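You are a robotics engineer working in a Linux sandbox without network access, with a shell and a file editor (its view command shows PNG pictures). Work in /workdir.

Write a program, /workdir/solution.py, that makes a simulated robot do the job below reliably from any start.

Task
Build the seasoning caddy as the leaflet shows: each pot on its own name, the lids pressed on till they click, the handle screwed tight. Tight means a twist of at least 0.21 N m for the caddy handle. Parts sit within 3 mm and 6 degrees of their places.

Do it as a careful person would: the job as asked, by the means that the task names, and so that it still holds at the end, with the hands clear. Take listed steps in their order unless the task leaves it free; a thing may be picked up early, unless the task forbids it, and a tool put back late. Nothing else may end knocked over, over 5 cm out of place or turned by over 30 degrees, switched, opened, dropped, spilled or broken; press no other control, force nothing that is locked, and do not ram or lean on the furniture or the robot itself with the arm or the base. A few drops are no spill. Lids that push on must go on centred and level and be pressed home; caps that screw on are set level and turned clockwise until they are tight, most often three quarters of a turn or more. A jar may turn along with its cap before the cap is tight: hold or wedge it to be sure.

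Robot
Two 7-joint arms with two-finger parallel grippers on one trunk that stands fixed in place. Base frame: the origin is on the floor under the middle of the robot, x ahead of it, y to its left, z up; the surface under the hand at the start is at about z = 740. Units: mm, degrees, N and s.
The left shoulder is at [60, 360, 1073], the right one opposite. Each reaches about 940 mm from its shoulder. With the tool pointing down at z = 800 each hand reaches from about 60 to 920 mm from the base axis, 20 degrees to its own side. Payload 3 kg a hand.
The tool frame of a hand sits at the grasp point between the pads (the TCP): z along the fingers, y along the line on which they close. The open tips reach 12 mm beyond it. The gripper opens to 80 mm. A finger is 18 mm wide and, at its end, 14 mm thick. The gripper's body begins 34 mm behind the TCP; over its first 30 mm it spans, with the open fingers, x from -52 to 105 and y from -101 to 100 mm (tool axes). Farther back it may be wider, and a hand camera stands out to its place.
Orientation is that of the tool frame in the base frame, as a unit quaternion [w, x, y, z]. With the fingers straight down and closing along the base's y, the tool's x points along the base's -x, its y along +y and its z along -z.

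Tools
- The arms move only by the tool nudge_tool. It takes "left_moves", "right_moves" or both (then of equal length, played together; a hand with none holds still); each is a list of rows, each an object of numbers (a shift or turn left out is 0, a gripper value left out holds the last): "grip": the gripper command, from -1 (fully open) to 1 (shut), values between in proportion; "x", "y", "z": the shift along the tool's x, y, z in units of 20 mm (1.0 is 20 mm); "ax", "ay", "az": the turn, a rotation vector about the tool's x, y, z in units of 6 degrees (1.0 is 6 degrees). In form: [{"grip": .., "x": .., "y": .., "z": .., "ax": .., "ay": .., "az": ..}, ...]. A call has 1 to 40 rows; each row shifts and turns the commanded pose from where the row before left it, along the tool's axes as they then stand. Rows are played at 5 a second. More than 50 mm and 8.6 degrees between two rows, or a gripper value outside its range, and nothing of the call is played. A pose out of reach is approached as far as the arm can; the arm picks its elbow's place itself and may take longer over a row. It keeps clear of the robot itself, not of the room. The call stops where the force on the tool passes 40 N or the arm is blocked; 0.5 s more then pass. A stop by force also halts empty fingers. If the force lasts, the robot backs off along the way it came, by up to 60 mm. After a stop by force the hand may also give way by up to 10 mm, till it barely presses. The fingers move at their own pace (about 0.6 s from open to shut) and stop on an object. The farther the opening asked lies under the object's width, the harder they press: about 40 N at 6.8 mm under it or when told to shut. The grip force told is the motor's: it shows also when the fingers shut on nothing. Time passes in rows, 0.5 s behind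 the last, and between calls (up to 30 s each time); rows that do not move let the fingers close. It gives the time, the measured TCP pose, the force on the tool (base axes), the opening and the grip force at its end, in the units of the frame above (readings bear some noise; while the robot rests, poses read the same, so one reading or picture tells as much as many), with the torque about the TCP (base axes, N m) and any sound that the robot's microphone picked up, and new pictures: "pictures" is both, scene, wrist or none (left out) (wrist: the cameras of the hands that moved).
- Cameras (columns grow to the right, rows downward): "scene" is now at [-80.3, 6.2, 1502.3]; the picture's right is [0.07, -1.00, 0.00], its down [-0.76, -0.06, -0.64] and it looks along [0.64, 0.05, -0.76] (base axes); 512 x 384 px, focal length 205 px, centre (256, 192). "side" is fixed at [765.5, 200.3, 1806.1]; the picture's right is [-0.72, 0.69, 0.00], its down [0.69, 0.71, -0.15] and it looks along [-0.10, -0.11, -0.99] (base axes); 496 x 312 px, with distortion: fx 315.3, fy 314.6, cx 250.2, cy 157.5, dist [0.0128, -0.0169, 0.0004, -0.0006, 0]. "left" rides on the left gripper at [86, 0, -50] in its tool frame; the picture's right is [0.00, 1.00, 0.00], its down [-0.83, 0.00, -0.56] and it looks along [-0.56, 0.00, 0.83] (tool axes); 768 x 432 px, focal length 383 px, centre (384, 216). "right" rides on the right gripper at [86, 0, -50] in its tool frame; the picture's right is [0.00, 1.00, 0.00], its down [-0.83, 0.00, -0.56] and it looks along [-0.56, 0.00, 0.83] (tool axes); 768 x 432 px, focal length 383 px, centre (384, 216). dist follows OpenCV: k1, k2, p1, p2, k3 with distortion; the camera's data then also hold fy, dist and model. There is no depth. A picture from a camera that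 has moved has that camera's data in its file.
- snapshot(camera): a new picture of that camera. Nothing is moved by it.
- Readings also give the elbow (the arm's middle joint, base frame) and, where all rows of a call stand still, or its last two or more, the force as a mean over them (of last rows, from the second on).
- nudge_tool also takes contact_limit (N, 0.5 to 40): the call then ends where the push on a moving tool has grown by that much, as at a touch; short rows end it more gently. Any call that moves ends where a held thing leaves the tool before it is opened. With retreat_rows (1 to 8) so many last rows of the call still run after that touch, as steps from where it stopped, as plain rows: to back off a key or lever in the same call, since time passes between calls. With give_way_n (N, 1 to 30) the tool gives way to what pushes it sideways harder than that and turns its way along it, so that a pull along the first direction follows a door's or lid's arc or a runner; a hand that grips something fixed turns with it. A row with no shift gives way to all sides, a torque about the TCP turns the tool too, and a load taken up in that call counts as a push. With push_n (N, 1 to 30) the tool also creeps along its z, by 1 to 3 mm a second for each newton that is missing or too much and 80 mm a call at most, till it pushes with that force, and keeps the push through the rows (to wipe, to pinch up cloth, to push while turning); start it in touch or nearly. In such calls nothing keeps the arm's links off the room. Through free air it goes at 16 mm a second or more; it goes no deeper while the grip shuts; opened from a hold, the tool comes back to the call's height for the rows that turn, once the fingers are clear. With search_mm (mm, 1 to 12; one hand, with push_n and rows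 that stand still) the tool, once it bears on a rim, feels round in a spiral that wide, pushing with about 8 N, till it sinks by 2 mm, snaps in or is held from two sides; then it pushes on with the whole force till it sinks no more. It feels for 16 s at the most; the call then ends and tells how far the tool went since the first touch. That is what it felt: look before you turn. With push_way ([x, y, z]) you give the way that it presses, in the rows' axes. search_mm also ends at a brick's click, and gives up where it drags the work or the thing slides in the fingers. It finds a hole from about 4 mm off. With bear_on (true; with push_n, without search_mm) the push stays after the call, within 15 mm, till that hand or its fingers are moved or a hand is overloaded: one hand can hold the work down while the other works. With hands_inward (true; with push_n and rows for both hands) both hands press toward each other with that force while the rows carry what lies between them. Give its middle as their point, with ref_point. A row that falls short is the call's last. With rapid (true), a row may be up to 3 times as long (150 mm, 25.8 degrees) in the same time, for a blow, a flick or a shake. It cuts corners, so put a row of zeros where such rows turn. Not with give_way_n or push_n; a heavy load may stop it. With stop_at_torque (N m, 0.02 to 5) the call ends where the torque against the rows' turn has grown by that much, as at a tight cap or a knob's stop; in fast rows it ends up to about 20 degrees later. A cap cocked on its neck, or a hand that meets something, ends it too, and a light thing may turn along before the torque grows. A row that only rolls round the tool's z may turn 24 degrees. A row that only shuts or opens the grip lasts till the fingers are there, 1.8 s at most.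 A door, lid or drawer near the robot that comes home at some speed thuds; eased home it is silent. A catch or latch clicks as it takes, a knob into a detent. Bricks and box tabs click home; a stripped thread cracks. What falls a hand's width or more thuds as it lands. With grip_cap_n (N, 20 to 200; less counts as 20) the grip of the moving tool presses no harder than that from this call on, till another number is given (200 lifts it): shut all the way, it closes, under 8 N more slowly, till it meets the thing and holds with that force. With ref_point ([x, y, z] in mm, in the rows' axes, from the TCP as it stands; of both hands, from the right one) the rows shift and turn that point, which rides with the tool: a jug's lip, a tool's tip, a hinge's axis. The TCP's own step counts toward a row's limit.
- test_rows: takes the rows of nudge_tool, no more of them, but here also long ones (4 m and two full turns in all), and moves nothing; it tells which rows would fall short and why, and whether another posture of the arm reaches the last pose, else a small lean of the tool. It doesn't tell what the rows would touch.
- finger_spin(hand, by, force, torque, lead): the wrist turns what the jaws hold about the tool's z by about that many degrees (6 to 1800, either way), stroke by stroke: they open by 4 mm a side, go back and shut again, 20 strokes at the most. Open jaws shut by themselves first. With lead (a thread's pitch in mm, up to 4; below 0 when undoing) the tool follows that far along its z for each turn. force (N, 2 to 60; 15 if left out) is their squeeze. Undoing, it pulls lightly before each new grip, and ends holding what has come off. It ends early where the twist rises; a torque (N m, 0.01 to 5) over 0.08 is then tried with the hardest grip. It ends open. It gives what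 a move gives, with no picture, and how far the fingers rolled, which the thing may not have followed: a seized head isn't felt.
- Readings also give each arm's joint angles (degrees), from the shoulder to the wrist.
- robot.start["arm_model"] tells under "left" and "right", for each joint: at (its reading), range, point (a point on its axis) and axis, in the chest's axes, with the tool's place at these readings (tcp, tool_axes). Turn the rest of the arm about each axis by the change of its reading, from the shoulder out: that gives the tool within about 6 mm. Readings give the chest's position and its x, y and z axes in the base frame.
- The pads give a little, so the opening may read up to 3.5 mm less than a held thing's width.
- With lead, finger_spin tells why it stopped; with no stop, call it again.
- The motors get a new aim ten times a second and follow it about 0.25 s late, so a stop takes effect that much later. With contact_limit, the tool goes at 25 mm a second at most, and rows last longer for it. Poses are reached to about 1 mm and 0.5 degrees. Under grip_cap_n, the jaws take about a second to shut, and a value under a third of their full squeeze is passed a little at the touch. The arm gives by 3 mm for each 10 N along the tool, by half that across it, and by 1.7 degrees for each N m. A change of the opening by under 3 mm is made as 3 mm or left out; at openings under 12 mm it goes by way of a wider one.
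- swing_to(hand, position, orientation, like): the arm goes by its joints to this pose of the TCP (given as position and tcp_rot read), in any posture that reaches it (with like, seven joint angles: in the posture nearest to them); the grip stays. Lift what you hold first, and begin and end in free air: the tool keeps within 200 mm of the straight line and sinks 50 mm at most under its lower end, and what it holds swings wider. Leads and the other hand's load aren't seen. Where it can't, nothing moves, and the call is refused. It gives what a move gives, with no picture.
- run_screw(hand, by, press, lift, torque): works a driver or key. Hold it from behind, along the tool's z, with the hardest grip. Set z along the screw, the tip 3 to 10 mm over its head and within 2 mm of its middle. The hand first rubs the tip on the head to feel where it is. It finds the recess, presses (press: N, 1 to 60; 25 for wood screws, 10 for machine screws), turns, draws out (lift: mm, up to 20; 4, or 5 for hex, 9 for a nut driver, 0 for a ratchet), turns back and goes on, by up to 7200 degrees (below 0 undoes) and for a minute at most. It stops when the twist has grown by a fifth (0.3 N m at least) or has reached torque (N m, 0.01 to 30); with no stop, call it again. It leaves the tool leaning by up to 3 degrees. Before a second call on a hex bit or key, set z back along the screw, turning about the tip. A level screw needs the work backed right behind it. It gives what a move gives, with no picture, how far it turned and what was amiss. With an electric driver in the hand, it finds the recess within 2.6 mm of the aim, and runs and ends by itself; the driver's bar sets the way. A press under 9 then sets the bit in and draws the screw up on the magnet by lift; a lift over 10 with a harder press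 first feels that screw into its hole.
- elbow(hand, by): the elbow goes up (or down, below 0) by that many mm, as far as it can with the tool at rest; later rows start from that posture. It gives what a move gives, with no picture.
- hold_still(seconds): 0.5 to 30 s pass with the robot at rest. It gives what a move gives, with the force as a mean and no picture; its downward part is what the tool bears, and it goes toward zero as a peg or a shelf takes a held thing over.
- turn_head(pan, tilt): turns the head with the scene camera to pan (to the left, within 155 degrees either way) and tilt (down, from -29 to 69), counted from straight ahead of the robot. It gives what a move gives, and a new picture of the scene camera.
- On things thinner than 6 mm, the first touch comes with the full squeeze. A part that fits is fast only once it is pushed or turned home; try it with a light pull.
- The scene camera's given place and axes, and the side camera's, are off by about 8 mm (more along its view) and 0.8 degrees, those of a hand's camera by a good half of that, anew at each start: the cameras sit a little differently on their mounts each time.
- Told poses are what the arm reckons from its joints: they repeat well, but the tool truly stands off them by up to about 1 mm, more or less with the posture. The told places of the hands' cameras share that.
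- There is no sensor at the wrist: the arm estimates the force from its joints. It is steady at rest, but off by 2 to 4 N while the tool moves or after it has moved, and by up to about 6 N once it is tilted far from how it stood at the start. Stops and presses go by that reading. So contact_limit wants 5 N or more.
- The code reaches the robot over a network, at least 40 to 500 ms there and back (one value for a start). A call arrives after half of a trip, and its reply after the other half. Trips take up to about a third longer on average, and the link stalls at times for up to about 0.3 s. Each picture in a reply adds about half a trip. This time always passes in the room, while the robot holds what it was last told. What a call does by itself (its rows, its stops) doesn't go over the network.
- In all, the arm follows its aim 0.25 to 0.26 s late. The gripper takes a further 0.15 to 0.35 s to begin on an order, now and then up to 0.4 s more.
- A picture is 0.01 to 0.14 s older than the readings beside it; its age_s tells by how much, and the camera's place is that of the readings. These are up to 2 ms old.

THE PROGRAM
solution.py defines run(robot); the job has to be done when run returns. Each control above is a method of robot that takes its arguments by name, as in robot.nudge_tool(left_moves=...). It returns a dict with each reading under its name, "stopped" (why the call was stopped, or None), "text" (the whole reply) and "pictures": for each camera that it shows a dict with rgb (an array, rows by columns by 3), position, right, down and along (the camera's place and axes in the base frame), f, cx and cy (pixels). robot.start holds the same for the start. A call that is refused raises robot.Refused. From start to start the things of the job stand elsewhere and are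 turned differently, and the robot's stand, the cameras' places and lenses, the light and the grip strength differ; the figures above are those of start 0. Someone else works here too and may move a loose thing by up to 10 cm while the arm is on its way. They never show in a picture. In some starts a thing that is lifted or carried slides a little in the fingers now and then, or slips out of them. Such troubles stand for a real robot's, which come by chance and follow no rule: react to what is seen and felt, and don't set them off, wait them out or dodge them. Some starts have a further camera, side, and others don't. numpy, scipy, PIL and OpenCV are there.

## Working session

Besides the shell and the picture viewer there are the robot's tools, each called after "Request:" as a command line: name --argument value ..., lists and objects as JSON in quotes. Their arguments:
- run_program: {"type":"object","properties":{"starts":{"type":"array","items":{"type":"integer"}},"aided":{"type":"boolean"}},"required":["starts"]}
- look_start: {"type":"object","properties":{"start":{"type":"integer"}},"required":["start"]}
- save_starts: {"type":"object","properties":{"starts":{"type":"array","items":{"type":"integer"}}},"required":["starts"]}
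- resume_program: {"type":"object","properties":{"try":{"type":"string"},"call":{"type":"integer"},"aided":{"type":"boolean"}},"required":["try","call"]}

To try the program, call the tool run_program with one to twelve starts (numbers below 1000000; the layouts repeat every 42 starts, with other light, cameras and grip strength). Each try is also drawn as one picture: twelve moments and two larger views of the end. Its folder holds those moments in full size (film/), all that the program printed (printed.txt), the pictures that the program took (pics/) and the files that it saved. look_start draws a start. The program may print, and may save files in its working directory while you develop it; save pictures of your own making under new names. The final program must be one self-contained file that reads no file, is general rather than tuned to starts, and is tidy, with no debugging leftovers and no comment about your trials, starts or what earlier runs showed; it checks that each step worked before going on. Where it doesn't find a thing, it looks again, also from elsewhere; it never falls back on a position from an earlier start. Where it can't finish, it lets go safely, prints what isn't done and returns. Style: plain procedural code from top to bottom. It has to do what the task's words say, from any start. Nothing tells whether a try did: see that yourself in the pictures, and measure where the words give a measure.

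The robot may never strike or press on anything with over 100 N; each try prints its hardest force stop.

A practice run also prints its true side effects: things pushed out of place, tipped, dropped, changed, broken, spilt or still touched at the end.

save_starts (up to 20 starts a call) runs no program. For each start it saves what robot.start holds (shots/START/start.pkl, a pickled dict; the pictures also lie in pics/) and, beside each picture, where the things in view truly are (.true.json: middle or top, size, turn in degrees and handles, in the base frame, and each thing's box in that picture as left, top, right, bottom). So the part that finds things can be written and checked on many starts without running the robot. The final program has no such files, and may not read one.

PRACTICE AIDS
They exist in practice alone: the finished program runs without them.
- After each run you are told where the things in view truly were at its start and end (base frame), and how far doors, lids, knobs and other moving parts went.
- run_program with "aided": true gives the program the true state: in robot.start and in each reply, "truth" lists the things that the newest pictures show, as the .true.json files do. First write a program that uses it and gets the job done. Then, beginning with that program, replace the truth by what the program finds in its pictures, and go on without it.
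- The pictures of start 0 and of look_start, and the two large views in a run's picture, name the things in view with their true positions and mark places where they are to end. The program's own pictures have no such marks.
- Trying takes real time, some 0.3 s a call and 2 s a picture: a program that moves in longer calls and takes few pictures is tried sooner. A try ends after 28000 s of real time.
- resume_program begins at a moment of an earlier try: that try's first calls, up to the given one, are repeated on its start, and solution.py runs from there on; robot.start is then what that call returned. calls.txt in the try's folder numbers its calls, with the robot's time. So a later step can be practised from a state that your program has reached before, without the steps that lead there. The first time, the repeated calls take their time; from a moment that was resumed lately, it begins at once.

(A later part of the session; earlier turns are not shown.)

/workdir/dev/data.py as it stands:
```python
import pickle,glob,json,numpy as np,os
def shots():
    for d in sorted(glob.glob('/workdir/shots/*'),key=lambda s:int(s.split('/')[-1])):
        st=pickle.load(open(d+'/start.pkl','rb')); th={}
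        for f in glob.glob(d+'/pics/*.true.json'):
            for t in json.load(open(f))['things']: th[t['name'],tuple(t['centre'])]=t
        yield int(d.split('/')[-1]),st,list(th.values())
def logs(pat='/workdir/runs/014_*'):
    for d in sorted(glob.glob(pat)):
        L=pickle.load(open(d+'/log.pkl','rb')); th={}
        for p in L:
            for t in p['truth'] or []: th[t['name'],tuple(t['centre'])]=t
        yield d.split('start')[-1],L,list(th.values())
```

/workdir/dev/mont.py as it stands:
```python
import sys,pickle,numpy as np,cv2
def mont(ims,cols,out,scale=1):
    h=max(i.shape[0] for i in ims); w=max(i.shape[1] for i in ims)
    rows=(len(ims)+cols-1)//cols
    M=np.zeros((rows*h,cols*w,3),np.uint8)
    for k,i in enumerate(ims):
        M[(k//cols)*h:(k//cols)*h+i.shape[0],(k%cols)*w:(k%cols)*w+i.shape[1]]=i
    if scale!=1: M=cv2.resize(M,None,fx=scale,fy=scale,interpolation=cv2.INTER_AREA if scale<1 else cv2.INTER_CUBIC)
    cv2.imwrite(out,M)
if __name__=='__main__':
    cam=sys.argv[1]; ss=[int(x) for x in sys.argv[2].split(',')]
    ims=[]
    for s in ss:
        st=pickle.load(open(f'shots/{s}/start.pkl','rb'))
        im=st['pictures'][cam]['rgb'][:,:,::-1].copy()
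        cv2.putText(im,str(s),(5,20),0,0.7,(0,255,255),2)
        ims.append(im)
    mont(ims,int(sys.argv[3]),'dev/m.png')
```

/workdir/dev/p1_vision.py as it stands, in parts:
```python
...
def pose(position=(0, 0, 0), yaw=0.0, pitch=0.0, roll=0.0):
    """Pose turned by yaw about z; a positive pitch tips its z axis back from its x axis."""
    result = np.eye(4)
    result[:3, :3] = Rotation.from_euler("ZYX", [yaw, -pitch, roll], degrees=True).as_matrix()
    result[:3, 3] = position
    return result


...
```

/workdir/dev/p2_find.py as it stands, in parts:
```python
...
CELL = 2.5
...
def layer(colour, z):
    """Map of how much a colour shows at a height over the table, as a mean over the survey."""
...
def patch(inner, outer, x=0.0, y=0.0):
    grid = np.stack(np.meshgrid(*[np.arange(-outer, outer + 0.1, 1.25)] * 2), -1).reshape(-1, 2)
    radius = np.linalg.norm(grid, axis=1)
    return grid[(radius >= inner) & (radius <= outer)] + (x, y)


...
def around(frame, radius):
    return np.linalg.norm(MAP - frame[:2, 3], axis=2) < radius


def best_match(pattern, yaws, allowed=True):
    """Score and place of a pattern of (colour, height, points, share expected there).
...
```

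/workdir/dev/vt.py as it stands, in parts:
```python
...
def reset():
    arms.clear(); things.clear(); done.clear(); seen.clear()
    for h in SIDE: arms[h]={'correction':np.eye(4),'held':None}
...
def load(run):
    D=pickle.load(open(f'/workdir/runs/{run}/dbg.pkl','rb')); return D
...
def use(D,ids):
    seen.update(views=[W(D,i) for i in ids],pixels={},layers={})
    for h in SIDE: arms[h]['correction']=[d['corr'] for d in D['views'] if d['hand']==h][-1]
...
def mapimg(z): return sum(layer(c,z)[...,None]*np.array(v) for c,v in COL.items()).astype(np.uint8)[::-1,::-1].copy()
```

```bash
cd /workdir/dev; cat p4_steps.py
```

```text
# ---------------------------------------------------------------- looking around

FOUND = 0.68  # the least score of a pattern that counts


def seat(name):
    return things["base"] @ pose(SEATS[name])


def at_seat(name, frame):
    """Is this pose that of the part's seat, as nearly as the pictures can tell?"""
    miss = step_between(seat(name), frame)
    slack = 2 if name == "plate" else 6
    return np.linalg.norm(miss[:2]) < 5 and abs(miss[2]) < slack and tilt(frame) < slack


def leeway(name, frame):
    """How far the shifts and turns of a part that has been found may be off."""
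    if name == "plate":
        return 10, 10, 12, 20, 20, 6
    if lying(frame):
        return (0.5, 8, 8, 6, 0.05, 0.01) if name in POTS else (4, 8, 8, 4, 5, 0.01)
    return (8, 8, 6, 10, 10, 2) if frame[2, 3] > TABLE + 30 else (8, 8, 0.3, 0.05, 0.05, 0.01)


def move_caddy(base):
    change = base @ np.linalg.inv(things["base"])
    for name in done | {"base"}:
        things[name] = change @ things[name]


def photograph_table(variant):
    """Pictures of the whole table from both hands; each variant takes them from other places."""
    dx, dy = ((0, 0), (-55, -25), (-20, -60))[variant % 3]
    views = []
    for hand in sorted(SIDE, key=lambda hand: arms[hand]["parked"]):
        set_fingers(hand, 80)
        for x, y, pitch in ((460, 90, -8), (680, 110, 0), (675, 380, 0), (420, 360, -6)):
            travel(hand, tool_pose((x + dx, (y + dy) * SIDE[hand], 1075), 0, pitch))
            views.append(look(hand))
    seen.update(views=views, pixels={}, layers={}, count=seen.get("count", 0) + 1)


def guesses(name):
    """Scores and poses at which the survey may show a part, the likeliest first."""
    if name == "plate":
        yield find_plate(things)
    elif name == "handle":
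        yield max(find_lying_handle(others("plate")), find_standing_handle(things),
                  key=lambda match: match[0])
    else:
        yield find_lid(things) if name in LIDS else find_standing_pot(name, things)
    step = next(step for step in STEPS if not done.issuperset(step))
    if name in step:
        yield from (find_in_seat(name, seat(part)) for part in step if part not in done)
    if name == "plate":
        yield from find_fallen_plate(others("base"), things["base"])
    elif name in POTS:
        yield from find_lying_pot(name, things)


def find_parts():
    """Find the parts that are not yet done. An outline has to bear out each doubtful guess."""
    missing = [name for name in PARTS if name not in done]
    for name in missing:
        things.pop(name, None)
    for name in missing:
        for rank, (score, frame) in enumerate(guesses(name)):
            if score < FOUND:
                continue
            fitted, quality = measure(name, frame, seen["views"], things, leeway(name, frame))
            if quality > (0.65 if shape(name, frame) == "lying pot" else 0.55):
                frame = fitted
            elif rank or score < 0.85 or name in POTS:
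                continue
            if distance(transform(frame, np.array([0, 0, 6])), others(*done)) > -4:
                things[name] = frame
                break


def survey():
    photograph_table(seen["count"])
    former = things["base"]
    if not locate_caddy(seen["views"]):
        move_caddy((find_caddy(former) if "plate" in done else find_base())[1])
        if not locate_caddy(seen["views"]):
            move_caddy(former)
    find_parts()


def calibrate(hand):
    """Learn how the camera sits on the hand from pictures of the base taken all around."""
    shoulder = SHOULDER[hand][:2]
    line = things["base"][:2, 3] - shoulder
    span = np.linalg.norm(line)
    sightings = []
    for reach, z, turn in ((min(span - 110, 680), 930, 0), (min(span, 730), 905, 80),
                           (min(span, 730), 905, 0), (min(span, 730), 905, -80)):
        travel(hand, tool_pose((*(shoulder + line / span * reach), z), heading(line) + turn))
        view = look(hand)
        frame, quality = measure("base", things["base"], [view], things, (8, 8, 8, 2, 2, 4), 16)
        if quality > 0.7:
            sightings.append((view["told"], np.linalg.inv(camera_pose(view)) @ frame))
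    if len(sightings) < 3:
        return False

    def base_at(values):
        return things["base"] @ pose((values[6], values[7], 0), values[8])

    def residuals(values):
        misses = [step_between(base_at(values), told @ small_step(values[:6]) @ sighting)
                  for told, sighting in sightings]
        return np.r_[values[:6] / (20, 20, 20, 2, 2, 2), (np.array(misses) * (1, 1, 1, 2, 2, 3)).ravel()]

    fit = least_squares(residuals, np.zeros(9))
    if abs(fit.fun[6:]).max() > 2:
        return False
    arms[hand]["correction"] = small_step(fit.x[:6])
    things["base"] = base_at(fit.x)
    return True


def get_bearings():
    """Find the base, the leaflet and the walls, calibrate both cameras, find the parts."""
    waiting = ["right", "left"]
    for variant in range(4):
        photograph_table(variant)
        find_walls()
        score, frame = find_leaflet()
        if score > 0.6:
            things["leaflet"] = frame
        score, frame = find_base()
        if score > 0.55:
            things["base"] = frame
            waiting = [hand for hand in waiting if not calibrate(hand)]
        if not waiting:
            seen.update(pixels={}, layers={})
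            find_parts()
            return True
    return False


def locate_caddy(views):
    """Measure the caddy anew. False if it isn't within a few mm of where it was."""
    name = "plate" if "plate" in done else "base"
    frame, quality = measure(name, things[name], views, things, (8, 8, 0.05, 0.02, 0.02, 4))
    if quality > 0.5:
        x, y, *_, yaw = step_between(things[name], frame)
        move_caddy(things["base"] @ pose((x, y, 0), yaw))
    return quality > 0.5


# ---------------------------------------------------------------- picking and setting down

def holding(hand):
    held = arms[hand]["held"]
    return bool(held) and abs(reading(hand, "finger_gap") - held.width) < 4


def locate(hand, name, hold):
    """Measure a part from above its grasp. False if it isn't where it was."""
    for _ in range(3):
        frame = things[name] @ hold
        lowest = transform(frame, hand_points(reading(hand, "finger_gap")))[:, 2].min()
        over = shifted(frame, z=max(125 if name == "plate" else 75, TABLE + 82 - lowest))
        if not travel(hand, over):
            return False
        views = [look(hand)]
        if lying(things[name]):
            sideways = over[:3, 1] * -np.sign(over[:3, 1] @ from_shoulder(hand, over))
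            travel(hand, shifted(over, *(sideways * 70 + (0, 0, 10))))
            views.append(look(hand))
        frame, quality = measure(name, things[name], views, things, leeway(name, things[name]))
        if quality < 0.55:
            return False
        moved = np.linalg.norm(frame[:3, 3] - things[name][:3, 3])
        things[name] = frame
        if moved < 12:
            return travel(hand, at_height(frame @ hold, over[2, 3]))
    return False


def take_hold(name, way):
    """Come down on a part, feeling for anything in the way, and shut the fingers on it."""
    hand, grip, spin = way.hand, way.grip, way.pick_spin
    if name != "plate":
        things[name], spin = things[name] @ pose(yaw=spin), 0
    hold = grasp(grip, spin, way.pitch)
    set_fingers(hand, grip.opening, grip_cap_n=200)
    missed.append(things[name] @ hold)
    if not locate(hand, name, hold):
        return False
    wanted = things[name] @ hold
    goal = above_table(wanted, grip.opening)
    to_table = goal[2, 3] > wanted[2, 3]
    move_exactly(hand, at_height(goal, arms[hand]["aim"][2, 3]))
    touched = move(hand, shifted(goal, z=10), 5, contact_limit=7)
    if not touched:
        touched = move(hand, shifted(goal, z=-2.5 * to_table), 1.2, contact_limit=5)
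    if touched:
        rise(hand, 1)
    short = tool(hand)[2, 3] - wanted[2, 3]
    if short < 12.5 and (name == "plate" or tool(hand)[2, 3] - goal[2, 3] < 7):
        set_fingers(hand, 0)
        in_hand = np.linalg.inv(shifted(wanted, z=short)) @ things[name]
        arms[hand]["held"] = Held(name, in_hand, grip.width, spin)
    if holding(hand):
        missed.pop()
    else:
        let_go(hand, grip.opening)
    return holding(hand)


def measure_held(hand, view):
    """See how the part sits in the fingers now: it may have slid down in them. Of a pot, only
    a short arc of the rim shows."""
    held = arms[hand]["held"]
    former = view["tool"] @ held.pose
    spread = {"plate": (3, 3, 3, 3, 3, 1), "pot": (0.01, 1, 2, 0.01, 0.01, 0.01),
              "lid": (2, 1, 1, 0.02, 0.15, 0.01), "handle": (2, 1, 0.4, 0.4, 4, 0.01)}
    fits = []
    for drop in (0, 4, 8, 12):
        frame, quality = measure(held.name, shifted(former, z=-drop), [view], {},
                                 spread[kind(held.name)], 4)
        if quality > (0.55 if held.name in POTS else 0.4):
            aside = np.linalg.norm((frame - former)[:2, 3])
            fits.append((quality - 0.04 * aside - 0.012 * drop, frame))
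    if fits:
        frame = max(fits, key=lambda fit: fit[0])[1]
        arms[hand]["held"] = held._replace(pose=np.linalg.inv(view["tool"]) @ frame)


def pick(name, way):
    if not take_hold(name, way):
        return False
    rise(way.hand, 25, 5)
    if not holding(way.hand):
        let_go(way.hand, way.grip.opening)
    elif not lying(things[name]):
        measure_held(way.hand, look(way.hand))
    return holding(way.hand)


def let_go(hand, opening):
    """Open the fingers and draw back upward."""
    arms[hand]["held"] = None
    set_fingers(hand, opening)
    rise(hand, 45, 8)


def tool_for(hand, place, spin):
    """Tool pose that puts the held part at a place, with the hand turned by spin on it."""
    held = arms[hand]["held"]
    return place @ pose(yaw=spin - held.spin) @ np.linalg.inv(held.pose)


def lower(hand, goal, start, spare):
    """Feel the way down from start mm over a pose to spare mm under it; gives the height left."""
    move_exactly(hand, shifted(goal, z=start))
    move(hand, shifted(goal, z=-spare), 2, contact_limit=6)
    return tool(hand)[2, 3] - goal[2, 3]


def release_gently(hand):
    """Lower what the hand holds till it bears on something, and let it go there."""
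    held = arms[hand]["held"]
    if holding(hand):
        aim = arms[hand]["aim"]
        lowest = transform(aim, hand_points(held.width, held))[:, 2].min()
        move(hand, shifted(aim, z=TABLE - lowest - 8), 2.5, contact_limit=6)
        rise(hand, 1)
        set_fingers(hand, held.width + 4)
        things[held.name] = tool(hand) @ held.pose
    let_go(hand, 80 if held is None else min(80, max(held.width + 16, 50 * (held.name == "handle"))))


def set_down(hand, places):
    """Put the held part on the table, at the first (place, spin) that the arm gets to."""
    name, _, width, _ = arms[hand]["held"]
    for place, spin in places:
        above = shifted(above_table(tool_for(hand, place, spin), width), z=18)
        if holding(hand) and travel(hand, above) and holding(hand):
            move_exactly(hand, above)
            release_gently(hand)
            things[name] = place
            return True
    release_gently(hand)
    return False


def pass_on(name, ways):
    """Bring a part to another place on the table."""
    if not ways or not pick(name, ways[0]):
        return False
    alike = [(way.target, way.drop_spin) for way in ways if way[1:5] == ways[0][1:5]]
    return set_down(ways[0].hand, alike[:6])


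# ---------------------------------------------------------------- assembling

# Per part: height over its seat of the look before, height where feeling starts, height under
# which it has gone in, and the distance between tries.
ENTRY = {"plate": (85, 24, 6.0, 1.1), "pot": (92, 50, 21.0, 1.8), "lid": (60, 22, 5.5, 1.4),
         "handle": (80, 28, 8.0, 1.4)}
TIGHT = 0.21  # N m
HANDLE_LENGTH = 117


def take_aim(hand, name, spin):
    """From above the caddy, see the held part and its seat together. Gives the tool's goal."""
    over = shifted(tool_for(hand, seat(name), spin), z=ENTRY[kind(name)][0])
    if not (travel(hand, over) and holding(hand)):
        return None
    view = look(hand)
    measure_held(hand, view)
    things[name] = view["tool"] @ arms[hand]["held"].pose
    if not locate_caddy([view]):
        return None
    place = seat(name)
    if name in LIDS:
        pot = POTS[LIDS.index(name)]
        rim, quality = measure(pot, seat(pot), [view], things, (0.6, 0.6, 0.3, 0.05, 0.05, 0.01), 1.5)
        if quality > 0.6:
            place[:2, 3] = rim[:2, 3]
    return tool_for(hand, place, spin)


def insert(hand, name, spin):
    """Lower the held part into its seat, trying round the aim where it meets a rim. A lid is
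    in only when it has clicked."""
    _, start, inside, spacing = ENTRY[kind(name)]
    clicks = link["clicks"]
    for radius, bearings in ((0, [0]), (1, [0, 120, 240]), (0, [0]), (1, [60, 180, 300]),
                             (2, [30, 150, 270]), (2, [90, 210, 330])):
        goal = take_aim(hand, name, spin)
        if goal is None:
            return False
        move(hand, at_height(goal, arms[hand]["aim"][2, 3]))
        for bearing in bearings:
            trial = shifted(goal, *(pose(yaw=bearing)[:2, 0] * radius * spacing))
            left = lower(hand, trial, start, 0.5 if name == "handle" else 3)
            if not holding(hand):
                return False
            if left < inside and (name not in LIDS or press_home(hand, clicks)):
                return True
    return False


def step_down(hand, by):
    """A small step of the commanded pose, which may lie inside what the tool presses on."""
    return play(hand, [shifted(arms[hand]["aim"], z=-z) for z in np.linspace(0, by, 4)])


def press_home(hand, clicks):
    """Press a lid step by step till it clicks, then take the pressure off."""
    for _ in range(18):
        if link["clicks"] > clicks or reading(hand, "contact_force")[2] > 37 or step_down(hand, 1.5):
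            break
    for _ in range(4):
        push = reading(hand, "contact_force")[2]
        if push > 6:
            step_down(hand, 0.33 * (2 - push))
    arms[hand]["aim"] = tool(hand)
    return link["clicks"] > clicks


def turn_knob(hand, knob, pitch, yaws, squeeze):
    """Go to the first yaw, squeeze if told to, and turn on. Gives the moment at each further yaw.

    The knob draws the fingers round its true axis, and its given place is corrected by that.
    """
    poses = [tool_pose(knob, yaw, pitch) for yaw in yaws]
    set_fingers(hand, 44)
    move(hand, poses[0], turn=8.4)
    move_exactly(hand, poses[0])
    if squeeze:
        set_fingers(hand, 0, grip_cap_n=squeeze)
    first, moments = tool(hand), []
    for start, goal in zip(poses, poses[1:]):
        play(hand, path(hand, start, goal, 30, 6))
        moments.append(reading(hand, "moment")[2])
    arms[hand]["aim"] = tool(hand)
    if squeeze:
        knob[:2] = (first + tool(hand))[:2, 3] / 2
    return moments


def feel_twist(hand, knob, pitch, ahead, squeeze):
    """The twist that the handle bears. Single moments are too noisy, so this is the mean over
    small steps with the fingers shut, less that with the fingers open."""
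    yaws = ahead + np.arange(30, -25, -3)
    idle, loaded = (np.mean(turn_knob(hand, knob, pitch, yaws, force)[5:]) for force in (0, squeeze))
    return loaded - idle


def feel_top(hand, knob, pitch, ahead):
    """The height of the knob's top, by touching it with shut fingers."""
    set_fingers(hand, 44)
    move(hand, tool_pose(knob + (0, 0, 40), ahead, pitch), 10)
    set_fingers(hand, 0)
    lower(hand, tool_pose(knob + (0, 0, 20), ahead, pitch), 16, 0)
    top = transform(tool(hand), np.array([[-8, 0, 12], [8, 0, 12]]))[:, 2].min()
    move(hand, tool_pose(knob + (0, 0, 40), ahead, pitch), 10)
    return top


def screw_tight(hand):
    """Run the handle down its four turns of thread and tighten it; it must then sit on the plate.

    The fingers' squeeze limits the twist: they slip at about 0.01 N m for each newton.
    """
    knob = transform(seat("handle"), np.array([0, 0, GRIPS["handle"][0].height + 2]))
    ahead = heading(from_shoulder(hand, tool(hand)))
    pitch = min(PITCHES["handle"], key=lambda pitch: posture_cost(
        hand, np.array([tool_pose(knob, ahead + yaw, pitch) for yaw in (-35, 35)])).max())
    sweep = 35 if pitch else 85
    twist = 0.0
    for angle, squeeze in ((1460, 34), (170, 40), (340, 40), (340, 40), (340, 40)):
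        for _ in range(0, angle, 2 * sweep):
            turn_knob(hand, knob, pitch, (ahead + sweep, ahead - sweep), 24)
            if not holding(hand):
                return False
        twist = feel_twist(hand, knob, pitch, ahead, squeeze)
        if twist > TIGHT + 0.03:
            break
    else:
        return False
    if feel_top(hand, knob, pitch, ahead) < seat("handle")[2, 3] + HANDLE_LENGTH + 2.2:
        return True
    for _ in range(0, 500, 2 * sweep):  # it has jammed on the way down: free it for another go
        turn_knob(hand, knob, pitch, (ahead - sweep, ahead + sweep), 200)
    return False


def finish(hand, name):
    """Make the held part fast in its seat, let it go and look at it."""
    if name in LIDS or (name == "handle" and screw_tight(hand)):
        fast.add(name)
    elif name != "handle":
        rise(hand, 1)
    let_go(hand, arms[hand]["held"].width + 11)
    rise(hand, 50 if name == "plate" else 30)
    view, things[name] = look(hand), seat(name)
    if name != "plate":
        locate_caddy([view])
    spread = (5, 5, 5, 3, 3, 2) if name == "plate" else (3, 3, 2, 0.3, 0.3, 0.01)
    things[name], quality = measure(name, seat(name), [view], things, spread, 4)
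    return quality > 0.45 and tick_off(name)


def tick_off(name):
    """Count a part as done if it was seen in its seat and, where it has to be, is fast."""
    if name in things and at_seat(name, things[name]) and name in ["plate", *POTS, *fast]:
        things[name] = seat(name)
        done.add(name)
    return name in done


def fit_part(name):
    """One go at putting a part in its seat. False if the table has to be looked over again."""
    if name not in things or tick_off(name):
        return name in done
    ways = ways_to_seat(name)
    detours = ways_to_pass_on(name, cheapest(ways) - 70) if cheapest(ways) > 110 else []
    if detours or not ways:
        return pass_on(name, detours)
    way = ways[0]
    if name == "handle" and at_seat(name, things[name]):
        return take_hold(name, way) and finish(way.hand, name)
    if not pick(name, way):
        return False
    source, spin = things[name], arms[way.hand]["held"].spin
    if insert(way.hand, name, way.drop_spin):
        return finish(way.hand, name)
    if holding(way.hand):
        missed.append(source @ grasp(way.grip, spin, way.pitch))
        set_down(way.hand, [(source, spin)])
    else:
        let_go(way.hand, way.grip.opening)
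    return False


def in_the_way(name):
    """Does this loose part rest on the plate, or lie where the full caddy would hinder the hand?"""
    if name == "plate" or np.linalg.norm((things[name] - things["base"])[:2, 3]) > 320:
        crowded = False
    else:
        full = {"seated " + part: seat(part) for part in PARTS[:-1]}
        pitches = LYING if lying(things[name]) else PITCHES[kind(name)]
        now, later = (min((places[0].cost for *_, places in picks(name, pitches, scene)), default=np.inf)
                      for scene in (things, {**things, **full}))
        crowded = later > max(45, now + 25)
    if crowded or name != "handle" or "plate" not in set(things) - done:
        return crowded
    axis = transform(things["handle"], np.c_[np.zeros((20, 2)), np.linspace(0, HANDLE_LENGTH, 20)])
    axis[:, 2] = things["plate"][2, 3] + 2
    return distance(axis, {"plate": things["plate"]}).min() < 8


def clear_the_way(step):
    """Move aside the parts of later steps that are in the way. False if one of them was lost."""
    for name in PARTS[PARTS.index(step[-1]) + 1:]:
        if name in things and in_the_way(name):
            ways = ways_to_lay_down(name) if lying(things[name]) else ways_to_pass_on(name, 110)
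            if ways and not pass_on(name, ways):
                return False
    return True


def take_handiest_lid(name):
    """The lids are all alike: give this name to the loose one that is the easiest to bring
    over, or to one that lies on the caddy."""
    def cost(lid):
        if things[lid][2, 3] > TABLE + 30:
            return np.linalg.norm((things[lid] - seat(name))[:2, 3]) - 1e3
        return cheapest(carries(lid, [seat(name)], PITCHES["lid"]))

    loose = [lid for lid in LIDS if lid in things and lid not in done]
    if loose:
        best = min(loose, key=cost)
        frame, former = things.pop(best), things.pop(name, None)
        things[name] = frame
        if former is not None:
            things[best] = former


def work_on(name, step):
    """Up to three goes at a part, with a new look at the table after each that fails."""
    for _ in range(3):
        if name in LIDS:
            take_handiest_lid(name)
        if not (clear_the_way(step) and fit_part(name)):
            survey()
        if name in done:
            return


def assemble():
    for step in STEPS:
        if "handle" in step:
            survey()
        for name in sorted(step, key=lambda name: -seat(name)[0, 3]) * 3:
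            if name not in done:
                work_on(name, step)
        if not done.issuperset(step):
            return


def run(robot):
    for record in (arms, things, done, fast, missed, seen):
        record.clear()
    link.update(robot=robot, readings=robot.start, clicks=0)
    for hand in SIDE:
        arms[hand] = {"aim": tool(hand), "correction": np.eye(4), "held": None, "parked": False}
    try:
        if get_bearings():
            assemble()
    except robot.Refused as refusal:
        print("The robot refused a call:", refusal)
    for hand in SIDE:
        if arms[hand]["held"]:
            release_gently(hand)
        park(hand)
    missing = [name for name in PARTS if name not in done]
    print("Not done: " + ", ".join(missing) if missing else "The caddy is built.")
```

```bash
cd /workdir/dev; cat hooks.py; cat vt.py; for s in 55 70 72 63; do echo "=== $s"; tail -n 25 ../runs/037_start$s/trace.txt | cut -c1-170; done
```

```text
# ================================================================ debugging hooks
import pickle as _pk, time as _tm, traceback as _tb
np.set_printoptions(precision=1, suppress=True, linewidth=220)
_LOG = []; _depth = [0]; _T = {}
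_OUT = []
def _p(*a): _OUT.append(' '.join(map(str, [f"{link['readings'].get('time_s', 0):6.0f}", ' ' * _depth[0], *a])))
def _p0(*a): print(f"{link['readings'].get('time_s', 0):6.0f}", ' ' * _depth[0], *a)
def _fmt(a):
    if isinstance(a, np.ndarray) and a.shape == (4, 4): return f"<{a[:3,3]} y{heading(a[:2,0]):.1f} t{tilt(a):.1f}>"
    if isinstance(a, (tuple, list)): return '(' + ' '.join(_fmt(x) for x in a[:7]) + ')'
    if isinstance(a, dict): return '{}'
    if isinstance(a, (float, np.floating)): return f'{a:.2f}'
    return str(a)
def _wrap(n, enter=True):
    f = globals()[n]
    def g(*a, **k):
        if enter: _p('>', n, *map(_fmt, a))
        _depth[0] += 1
        try: r = f(*a, **k)
        finally: _depth[0] -= 1
        _p('<', n, *([] if enter else map(_fmt, a[:1])), '=', _fmt(r)); return r
    globals()[n] = g
for _n in 'survey fit_part pick insert set_down press_home screw_tight pass_on'.split():
    if _n in globals(): _wrap(_n)
for _n in 'calibrate lower tick_off locate feel_twist feel_top swing find_base find_plate find_fallen_plate find_standing_pot find_in_seat find_lid find_lying_handle find_standing_handle find_leaflet find_caddy find_lying_pot'.split():
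    if _n in globals(): _wrap(_n, False)
def _truth(name, near):
    k = {'plate': 'well plate'}.get(name, 'lid' if 'lid' in name else name.split()[0])
    c = [t for t in _T.get('now') or [] if k in t['name']]
    return min(c, key=lambda t: np.linalg.norm(np.array(t['centre']) - near)) if c else None
_measure = measure
def measure(name, guess, views, scene, spread, *a, **k):
    T, q = _measure(name, guess, views, scene, spread, *a, **k)
    c = transform(T, np.array([0, 0, {'base': 26, 'plate': 1.5, 'pot': 35, 'lid': 14, 'handle': 58.5}[kind(name)]]))
    t = _truth(name, c); h = views[0]['hand']; held = arms[h]['held'] and arms[h]['held'][0] == name
    _p('measure', 'HELD' if held else '', name, f"#{views[0]['id']} q{q:.2f} step", step_between(guess, T), 'at', c, f'tilt {tilt(T):.1f}',
       *(['truth-est', t['centre'] - c, 'tilt', t['tilt']] if t else []))
    _LOG.append(dict(type='measure', name=name, guess=guess, views=[v['id'] for v in views], scene=dict(scene), spread=spread, args=a, kw=k, T=T, q=q, held=bool(held), truth=t, corr=arms[h]['correction']))
    return T, q
_VIEWS = []
def look(hand):
    r = link['robot'].snapshot(camera=hand); p = r['pictures'][hand]; _T['now'] = r.get('truth')
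    v = make_view(hand, p, tool(hand), reading(hand, 'finger_gap')); v['id'] = len(_VIEWS)
    _VIEWS.append(dict(hand=hand, picture={k: (cv2.imencode('.jpg', x, [1, 97, cv2.IMWRITE_JPEG_SAMPLING_FACTOR, cv2.IMWRITE_JPEG_SAMPLING_FACTOR_444])[1] if k == 'rgb' else x) for k, x in p.items()}, tool=v['tool'], gap=v['gap'], truth=r.get('truth'), table=arms[hand]['table colour'], things=dict(things), done=set(done), held=arms[hand]['held'] and tuple(arms[hand]['held']), corr=arms[hand]['correction']))
    if arms[hand]['held']:
        n, H, *_ = arms[hand]['held']; c = transform(v['tool'] @ H, np.array([0, 0, {'plate': 1.5, 'pot': 35, 'lid': 14, 'handle': 58.5}[kind(n)]])); t = _truth(n, c)
        if t: _p('inhand truth-model (tool axes)', v['tool'][:3, :3].T @ (t['centre'] - c), 'tilt', t['tilt'])
    return v
_command = command; _N = [0]
def command(control, **a):
    r = _command(control, **a); h = 'left' if 'left_moves' in a else 'right'
    rows = a.get(h + '_moves', [{}])
    h = a.get('hand', h)
    if 'right wall' in things:
        gap = r['right_elbow'][1] - things['right wall'][1, 3] - 100
        if gap < _T.get('elbow', 1e9): _T['elbow'] = gap
        if gap < 150 and h == 'right': _p('ELBOW', round(gap), control, r['right_elbow'], r['right_position'], r['right_joint angles'])
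    if r['stopped']: r2 = r['stopped']; r2 = 'touch' if 'changed by as much' in r2 else r2
    if r['stopped'] and r2 != 'touch' and 'torque' not in r2: _T.setdefault('odd', []).append(f"{r['time_s']:.0f} " + (f"slip {arms[h]['held'] and arms[h]['held'][0]} {np.round(r[h + '_position'])}" if 'left the tool' in r2 else r2[15:90]))
    extra = {k: v for k, v in r.items() if not k.startswith(('stops so', 'hardest', 'left_', 'right_', 'time', 'chest', 'head ', 'left joints', 'right joints', 'text', 'pictures', 'truth', 'stopped'))}
    if 'heard' in r and 'thud' in str(r['heard']): _T.setdefault('odd', []).append(f"{r['time_s']:.0f} thud")
    if r['stopped'] or extra or 'grip' in rows[0] or len(a) > 1 or abs(r[h + '_contact_force'][2]) > 6:
        _p('  .', h[0], len(rows), rows[0].get('grip', ''), {k: v for k, v in a.items() if 'moves' not in k and k not in ('position', 'orientation', 'like')} or '', np.array(r[h + '_position']), 'F', r[h + '_contact_force'], 'M', r[h + '_moment'][2], 'gap', r[h + '_finger_gap'], r[h + '_finger_force'], (r['stopped'] and r2 or '')[:110], extra or '')
    return r
def _note(n):
    f = globals()[n]
    def g(*a):
        r = f(*a); _T.setdefault('tw', []).append(f'{n[5:]} {r:.2f}'); return r
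    globals()[n] = g
_note('feel_twist'); _note('feel_top')
_run = run
def run(robot):
    t = _tm.process_time()
    try: _run(robot)
    except Exception: print(_tb.format_exc())
    open('trace.txt', 'w').write('\n'.join(_OUT) + '\n')
    _pk.dump(dict(log=_LOG, views=_VIEWS), open('dbg.pkl', 'wb'))
    print('cpu', round(_tm.process_time() - t), 'views', len(_VIEWS), 'time', link['readings']['time_s'], 'done', len(done), 'elbow', round(_T.get('elbow', 0)), 'surveys', seen.get('count'), *_T.get('odd', [])[:5], *_T.get('tw', []))
import sys,time
sys.path.insert(0,'/workdir/dev')
import glob
for f in sorted(glob.glob('/workdir/dev/p[0-9]_*.py')): exec(compile(open(f).read(),f,'exec'))
from data import *
from mont import mont
np.set_printoptions(precision=2,suppress=True,linewidth=170)
def reset():
    arms.clear(); things.clear(); done.clear(); seen.clear()
    for h in SIDE: arms[h]={'correction':np.eye(4),'held':None}
def V(p):
    h=p['cam']; r=p['read']; q=r[h+'_tcp_rot']; T=np.eye(4); T[:3,:3]=Rotation.from_quat([*q[1:],q[0]]).as_matrix(); T[:3,3]=r[h+'_position']
    v=make_view(h,p,T,r[h+'_finger_gap']); v['rgb']=p['rgb']; return v
def truth_scene(th):
    S={};k=0
    for t in th:
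        n=t['name'];c=t['centre']
        if 'base' in n: S['base']=pose((c[0],c[1],740),t['yaw'])
        elif 'well' in n: S['plate']=pose((c[0],c[1],c[2]-1),t['yaw'])
        elif 'lid' in n: k+=1; S['lid %d'%k]=pose((c[0],c[1],c[2]-14))
        elif n.endswith('pot'): S[n.split()[0]+' pot']=pose((c[0],c[1],c[2]-35))
    return S
def draw(v,items,scene={},zoom=None,text='',size=380):
    im=v['rgb'][:,:,::-1].copy(); K=4; px=[]
    for n,T,col in items:
        P,o,c=outline(n,T,v,scene); px.append((project(v,transform(T,P)),col))
    al=np.vstack([p for p,c in px])
    if len(al)==0: al=np.array([[0,0],[767,431.]])
    c=(al.min(0)+al.max(0))/2; s=size/(np.ptp(al,axis=0).max()+40)
    M=np.array([[-s,0,size/2+s*c[0]],[0,-s,size/2+s*c[1]]]); im=cv2.warpAffine(im,M,(size,size),flags=cv2.INTER_CUBIC)
    for p,col in px:
        for q in p@M[:,:2].T+M[:,2]: cv2.circle(im,tuple((q*16).astype(int)),16,col,-1,cv2.LINE_AA,4)
    cv2.putText(im,text,(3,14),0,.45,(0,255,255),1); return im
def calib(views,base):
    h=views[0]['hand']; arms[h]['correction']=np.eye(4); obs=[]
    for v in views:
        T,q=measure('base',base,[v],{},[8,8,8,2,2,4],12); obs.append((v['told'],np.linalg.inv(v['told'])@T,q))
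    def res(x):
        B=base@pose((x[6],x[7],0),x[8])
        return np.concatenate([step_between(B,t@small_step(x[:6])@o)*[1,1,1,2,2,3] for t,o,q in obs]+[x[:6]/[20,20,20,2,2,2]])
    o=least_squares(res,np.zeros(9)); arms[h]['correction']=small_step(o.x[:6])
    return o.x,base@pose((o.x[6],o.x[7],0),o.x[8]),o.fun[:-6].reshape(-1,6),[q for _,_,q in obs]
def load(run):
    D=pickle.load(open(f'/workdir/runs/{run}/dbg.pkl','rb')); return D
def W(D,i,corr=None):
    d=D['views'][i]; p=dict(d['picture']); p['rgb']=cv2.imdecode(p['rgb'],1); h=d['hand']
    arms[h]['table colour']=d['table']; arms[h]['correction']=d['corr'] if corr is None else corr
    v=make_view(h,p,d['tool'],d['gap']); v['rgb']=p['rgb']; v['id']=i; return v
def use(D,ids):
    seen.update(views=[W(D,i) for i in ids],pixels={},layers={})
    for h in SIDE: arms[h]['correction']=[d['corr'] for d in D['views'] if d['hand']==h][-1]
COL=dict(table=(60,60,120),grey=(220,220,220),green=(0,200,0),yellow=(0,220,255),red=(0,0,255),wood=(200,60,0))
def mapimg(z): return sum(layer(c,z)[...,None]*np.array(v) for c,v in COL.items()).astype(np.uint8)[::-1,::-1].copy()
=== 55
   652   < swing right = None
   654     . l 1 -1.0  [ 399.3  401.1 1075.4] F [0.6, -1.6, 0.7] M -0.09 gap 80.1 0.1  
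   657      . l 1  {'hand': 'left'} [ 459.8   90.9 1075.4] F [-0.5, -0.3, 0.9] M 0.1 gap 80.1 0.1  
   657   < swing left = None
   660      . l 1  {'hand': 'left'} [ 679.7  109.6 1075.3] F [-0.7, -0.5, 0.3] M 0.09 gap 80.1 0.0  
   660   < swing left = None
   662      . l 1  {'hand': 'left'} [ 674.   380.6 1075.4] F [0.5, -2.2, 0.2] M 0.07 gap 80.1 0.0  
   662   < swing left = None
   665      . l 1  {'hand': 'left'} [ 419.6  359.9 1075.4] F [1.2, -0.4, 0.2] M 0.04 gap 80.1 0.1  
   665   < swing left = None
   665   measure  plate #97 q0.95 step [ 0.1 -0.  -0.   0.  -0.   0.1] at [679.4  -1.7 777.5] tilt 0.0 truth-est [-1.4  0.7 -0.5] tilt 0
   665   < find_standing_pot chilli pot = (0.73 <[330. 240. 740.] y0.0 t0.0>)
   665   measure  chilli pot #97 q1.00 step [-1.2 -1.1  0.  -0.  -0.   0. ] at [328.8 238.9 775. ] tilt 0.0 truth-est [-1.8  0.1 -0. ] tilt 0
   665   < find_lid {} = (1.00 <[482.5 115.  740. ] y0.0 t0.0>)
   665   measure  lid 1 #97 q1.00 step [-0.2  0.1  0.  -0.  -0.  -0. ] at [482.3 115.1 754. ] tilt 0.0 truth-est [-1.3 -0.1 -0. ] tilt 0
   665   < find_lid {} = (1.00 <[ 770.  -342.5  740. ] y0.0 t0.0>)
   665   measure  lid 2 #97 q0.91 step [-0.2  0.7 -0.1 -0.  -0.   0. ] at [ 769.8 -341.8  753.9] tilt 0.0 truth-est [ 0.2 -0.2  0.1] tilt 0
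   665   < find_lid {} = (0.99 <[637.5 350.  740. ] y0.0 t0.0>)
   665   measure  lid 3 #97 q1.00 step [ 1.9  1.3 -0.7  0.  -0.   0. ] at [639.4 351.3 753.3] tilt 0.0 truth-est [-2.4  0.7  0.7] tilt 0
   665   < find_lid {} = (0.93 <[ 930.  -322.5  740. ] y0.0 t0.0>)
   665   measure  lid 4 #97 q0.97 step [ 0.6 -1.4  0.1 -0.  -0.  -0. ] at [ 930.6 -323.9  754.1] tilt 0.0 truth-est [ 0.4 -0.1 -0.1] tilt 0
   665   < find_lying_handle {} = (0.97 <[ 496.5 -495.8  752. ] y60.0 t87.7>)
   665   < find_standing_handle {} = (0.43 <[ 550.  -402.5  740. ] y0.0 t0.0>)
   665   measure  handle #97 q0.78 step [ 4.7 -5.   1.7 -3.  -2.3  0. ] at [ 528.2 -444.7  752.1] tilt 85.4 truth-est [-0.2  0.7  1.9] tilt 88
   665  < survey = None
=== 70
   675   < swing right = None
   678      . r 1  {'hand': 'right'} [ 365.2 -335.1 1074.8] F [-0.3, 1.8, -0.6] M 0.14 gap 80.0 0.0  
   678   < swing right = None
   678   measure  plate #106 q0.90 step [-0.3 -0.1  0.   0.   0.  -0. ] at [727.3  56.4 777.5] tilt 0.0 truth-est [ 0.7  0.6 -0.5] tilt 0
   678   < find_standing_pot sugar pot = (0.79 <[ 300. -595.  740.] y0.0 t0.0>)
   678   measure  sugar pot #106 q0.09 step [-0.5 -0.3  0.   0.   0.   0. ] at [ 299.5 -595.3  775. ] tilt 0.0 truth-est [534.5 471.3  -0. ] tilt 0
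   678   < find_in_seat sugar pot = (0.99 <[765. 105. 747.] y96.4 t0.0>)
   678   measure  sugar pot #106 q0.12 step [-3.5 -1.2 -0.  -0.   0.  -0. ] at [766.6 101.7 782. ] tilt 0.0 truth-est [  67.4 -225.7   -7. ] tilt 0
   678   < find_lying_pot sugar pot = ((0.77 <[ 809.4 -111.2  767. ] y-18.0 t90.0>) (0.75 <[ 808.9 -125.3  767. ] y-6.0 t90.0>) (0.73 <[859.7 -93.9 767. ] y-96.0 t90.0>) 
   678   measure  sugar pot #106 q0.43 step [-0.1 -5.6  1.4 -5.7 -0.   0. ] at [ 843.2 -124.4  767.1] tilt 90.0 truth-est [-9.2  0.4  7.9] tilt 0
   678   measure  sugar pot #106 q0.44 step [-0.2  6.3 -1.   4.1 -0.  -0. ] at [ 843.  -125.   767.2] tilt 90.0 truth-est [-9.   1.   7.8] tilt 0
   678   measure  sugar pot #106 q0.32 step [  0.   -1.3 -10.6   1.9  -0.   -0. ] at [ 854.7 -117.9  767. ] tilt 90.0 truth-est [-20.7  -6.1   8. ] tilt 0
   678   measure  sugar pot #106 q0.22 step [-0.2 -3.6 13.1  2.7 -0.   0. ] at [ 870.1 -133.4  767.2] tilt 90.0 truth-est [-36.1   9.4   7.8] tilt 0
   678   < find_lid {} = (0.99 <[567.5  50.  740. ] y0.0 t0.0>)
   678   measure  lid 1 #106 q0.95 step [-0.1  0.8  0.2 -0.  -0.  -0. ] at [567.4  50.8 754.2] tilt 0.0 truth-est [ 0.6  0.2 -0.2] tilt 0
   678   < find_lid {} = (0.99 <[ 812.5 -260.   740. ] y0.0 t0.0>)
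   678   measure  lid 2 #106 q0.93 step [-0.3 -1.2  0.3 -0.  -0.  -0. ] at [ 812.2 -261.2  754.3] tilt 0.0 truth-est [-0.2  0.2 -0.3] tilt 0
   678   < find_lid {} = (0.99 <[545.  342.5 740. ] y0.0 t0.0>)
   678   measure  lid 3 #106 q0.97 step [ 0.5 -1.1 -0.2  0.  -0.  -0. ] at [545.5 341.4 753.8] tilt 0.0 truth-est [0.5 1.6 0.2] tilt 0
   678   < find_lid {} = (0.96 <[ 937.5 -320.   740. ] y0.0 t0.0>)
   678   measure  lid 4 #106 q0.93 step [ 1.8  1.   0.3 -0.  -0.  -0. ] at [ 939.3 -319.   754.3] tilt 0.0 truth-est [-0.3  1.  -0.3] tilt 0
   678   < find_lying_handle {} = (1.03 <[ 655.5 -442.7  752. ] y170.0 t87.7>)
   678   < find_standing_handle {} = (0.45 <[960. 260. 740.] y0.0 t0.0>)
   678   measure  handle #106 q0.84 step [-0.8  3.1  2.5  3.4  0.1 -0. ] at [ 595.6 -431.7  755.1] tilt 87.8 truth-est [-1.6  0.7 -1.1] tilt 88
   678  < survey = None
=== 72
   670   < swing left = None
   674      . l 1  {'hand': 'left'} [ 421.   360.5 1074.7] F [0.0, -1.0, -0.7] M 0.04 gap 80.1 0.0  
   674   < swing left = None
   674   measure  plate #96 q0.94 step [ 0.   0.   0.  -0.  -0.   0.1] at [749.5 -35.6 777.5] tilt 0.0 truth-est [ 0.5 -0.4 -0.5] tilt 0
   674   < find_standing_pot sugar pot = (0.80 <[ 365. -640.  740.] y0.0 t0.0>)
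   674   measure  sugar pot #96 q0.14 step [-10.5   0.8   0.    0.   -0.    0. ] at [ 354.5 -639.2  775. ] tilt 0.0 truth-est [537.5 630.2  -0. ] tilt 0
   674   < find_in_seat sugar pot = (0.94 <[797.5   2.5 747. ] y84.9 t0.0>)
   674   measure  sugar pot #96 q0.17 step [-3.6  2.7 -0.   0.   0.   0. ] at [794.5  -0.8 782. ] tilt 0.0 truth-est [97.5 -8.2 -7. ] tilt 0
   674   < find_lying_pot sugar pot = ((0.78 <[928.7 -58.1 767. ] y72.0 t90.0>) (0.77 <[914.4 -38.3 767. ] y54.0 t90.0>) (0.77 <[914.4  40.8 767. ] y-54.0 t90.0>) (0.76 <
   674   measure  sugar pot #96 q0.33 step [  0.1 -12.7  -3.5 -10.    0.   -0. ] at [944.6 -30.7 766.9] tilt 90.0 truth-est [-52.6  21.7   8.1] tilt 0
   674   measure  sugar pot #96 q0.37 step [ 0.2 -1.8 -0.1 -1.5  0.  -0. ] at [935.7 -10.6 766.8] tilt 90.0 truth-est [-43.7   1.6   8.2] tilt 0
   674   measure  sugar pot #96 q0.37 step [ 0.2  8.2 -3.9  7.7 -0.   0. ] at [935.3  18.  766.8] tilt 90.0 truth-est [-43.3 -27.    8.2] tilt 0
   674   measure  sugar pot #96 q0.41 step [ 0.1 15.3 -5.9 10.1  0.  -0. ] at [ 954.6 -112.7  766.9] tilt 90.0 truth-est [-62.6 103.7   8.1] tilt 0
   674   < find_lid {} = (1.00 <[ 580. -120.  740.] y0.0 t0.0>)
   674   measure  lid 1 #96 q1.00 step [ 0.5  0.1 -0.2 -0.  -0.  -0. ] at [ 580.5 -119.9  753.8] tilt 0.0 truth-est [-0.5 -1.1  0.2] tilt 0
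   674   < find_lid {} = (1.00 <[520.  85. 740.] y0.0 t0.0>)
   674   measure  lid 2 #96 q1.00 step [-1.  -0.6  0.2 -0.  -0.  -0. ] at [519.   84.4 754.2] tilt 0.0 truth-est [-0.  -0.4 -0.2] tilt 0
   674   < find_lid {} = (1.00 <[850.  387.5 740. ] y0.0 t0.0>)
   674   measure  lid 3 #96 q0.86 step [-0.3  0.  -0.   0.  -0.   0. ] at [849.7 387.5 754. ] tilt 0.0 truth-est [-0.7  0.5  0. ] tilt 0
   674   < find_lid {} = (0.99 <[ 552.5 -297.5  740. ] y0.0 t0.0>)
   674   measure  lid 4 #96 q1.00 step [ 0.8 -1.2 -0.1 -0.  -0.  -0. ] at [ 553.3 -298.7  753.9] tilt 0.0 truth-est [-0.3 -1.3  0.1] tilt 0
   674   < find_lying_handle {} = (0.87 <[ 705.1 -513.1  752. ] y25.0 t87.7>)
   674   < find_standing_handle {} = (0.42 <[ 692.5 -125.   740. ] y0.0 t0.0>)
   674   measure  handle #96 q0.69 step [-8.  -2.9  1.5 -1.5  6.3  0. ] at [ 759.6 -489.2  756. ] tilt 94.0 truth-est [-0.6 -1.8 -2. ] tilt 88
   674  < survey = None
=== 63
   716   < swing left = None
   720      . l 1  {'hand': 'left'} [ 419.7  360.2 1075.3] F [0.3, 0.2, 0.5] M 0.04 gap 80.0 0.0  
   720   < swing left = None
   720   measure  plate #96 q0.79 step [-0.3  0.1 -0.   0.  -0.  -0. ] at [667.5 122.6 777.5] tilt 0.0 truth-est [-0.5 -1.6 -0.5] tilt 0
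   720   < find_standing_pot sugar pot = (0.78 <[770. 735. 740.] y0.0 t0.0>)
   720   measure  sugar pot #96 q0.17 step [ 2.  -1.5 -0.   0.  -0.   0. ] at [772.  733.5 775. ] tilt 0.0 truth-est [  29.  -531.5    0. ] tilt 0
   720   < find_in_seat sugar pot = (0.86 <[625.   77.5 747. ] y-89.7 t0.0>)
   720   measure  sugar pot #96 q0.13 step [-5.9 -1.9  0.1  0.   0.  -0. ] at [623.1  83.4 782.1] tilt 0.0 truth-est [177.9 118.6  -7.1] tilt 0
   720   < find_lying_pot sugar pot = ((0.78 <[831.2 245.6 767. ] y-72.0 t90.0>) (0.77 <[852.2 201.1 767. ] y-96.0 t90.0>) (0.77 <[835.7 167.5 767. ] y78.0 t90.0>) (0.76 
   720   measure  sugar pot #96 q0.27 step [ 0.1 -8.7  5.2 -5.4  0.  -0. ] at [838.4 205.9 766.9] tilt 90.0 truth-est [-37.4  -3.9   8.1] tilt 0
   720   measure  sugar pot #96 q0.29 step [  0.2 -11.9  -8.3  -6.5   0.   -0. ] at [841.6 175.6 766.8] tilt 90.0 truth-est [-40.6  26.4   8.2] tilt 0
   720   measure  sugar pot #96 q0.36 step [ 0.2  9.3 -2.2 -0.1  0.  -0. ] at [833.3 201.5 766.8] tilt 90.0 truth-est [-32.3   0.5   8.2] tilt 0
   720   measure  sugar pot #96 q0.32 step [  0.4 -16.5  -4.7 -14.5  -0.    0. ] at [839.3 201.7 766.6] tilt 90.0 truth-est [-38.3   0.3   8.4] tilt 0
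   720   < find_lid {} = (1.00 <[462.5 162.5 740. ] y0.0 t0.0>)
   720   measure  lid 1 #96 q0.81 step [ 1.2  0.3 -0.  -0.   0.  -0. ] at [463.7 162.8 754. ] tilt 0.0 truth-est [-0.7 -0.8  0. ] tilt 0
   720   < find_lid {} = (0.99 <[ 875. -150.  740.] y0.0 t0.0>)
   720   measure  lid 2 #96 q0.92 step [ 0.1  0.9  0.1  0.  -0.  -0. ] at [ 875.1 -149.1  754.1] tilt 0.0 truth-est [ 0.9 -2.9 -0.1] tilt 0
   720   < find_lid {} = (0.99 <[590. 285. 740.] y0.0 t0.0>)
   720   measure  lid 3 #96 q0.80 step [ 2.  -0.5  0.2 -0.  -0.   0. ] at [592.  284.5 754.2] tilt 0.0 truth-est [-0.  -1.5 -0.2] tilt 0
   720   < find_lid {} = (0.99 <[ 735. -305.  740.] y0.0 t0.0>)
   720   measure  lid 4 #96 q0.92 step [-0.3 -0.1 -0.2 -0.  -0.  -0. ] at [ 734.7 -305.1  753.8] tilt 0.0 truth-est [-0.7 -1.9  0.2] tilt 0
   720   < find_lying_handle {} = (0.93 <[ 811.4 -111.   752. ] y105.0 t87.7>)
   720   < find_standing_handle {} = (0.46 <[685.  217.5 740. ] y0.0 t0.0>)
   720   measure  handle #96 q0.67 step [-1.3 -7.   2.  -4.9  1.4  0. ] at [797.8 -52.4 754.3] tilt 89.1 truth-est [-1.8 -1.6 -0.3] tilt 88
   720  < survey = None
```

```bash
cd /workdir/dev
cat > t16.py <<'E'
exec(open('vt.py').read())
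ims=[]
for run,i0,(x,y) in (('037_start70',106,(834,-124)),('037_start72',96,(892,-9)),('037_start63',96,(801,202))):
    reset(); D=load(run); use(D,range(i0,i0+8))
    r,c=int((x-240)/CELL),int((y+800)/CELL)
    for L in (mapimg(69)[::-1,::-1], *(np.dstack([(layer(k,69)*255).astype(np.uint8)]*3) for k in ('grey','line','edge'))):
        ims.append(cv2.resize(L[r-40:r+40,c-40:c+40][::-1,::-1],None,fx=4,fy=4,interpolation=cv2.INTER_NEAREST))
    for nm,pat in dict(line=("line",69,patch(24.5,26.5),1),line_in=("line",69,patch(14,20),1),line_out=("line",69,patch(31,35),1),edge=("edge",69,patch(23,28),1),g=("grey",69,patch(24.5,26.5),1),gout=("grey",69,patch(30,34),1),fill=("grey",53,patch(0,13),1)).items():
        print(run,nm,round(float(best_match([pat],[0],around(pose((x,y,0)),2.6))[0]),2),end='; ')
    print()
cv2.imwrite('m.png',np.vstack([np.hstack(ims[i:i+4]) for i in (0,4,8)]))
E
python3 t16.py
```

```text
037_start70 line 0.67; 037_start70 line_in 0.14; 037_start70 line_out 0.2; 037_start70 edge 0.84; 037_start70 g 0.98; 037_start70 gout 0.71; 037_start70 fill 0.98; 
037_start72 line 0.6; 037_start72 line_in 0.14; 037_start72 line_out 0.16; 037_start72 edge 0.84; 037_start72 g 0.98; 037_start72 gout 0.74; 037_start72 fill 0.98; 
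037_start63 line 0.56; 037_start63 line_in 0.18; 037_start63 line_out 0.25; 037_start63 edge 0.84; 037_start63 g 0.96; 037_start63 gout 0.81; 037_start63 fill 0.98; 
```

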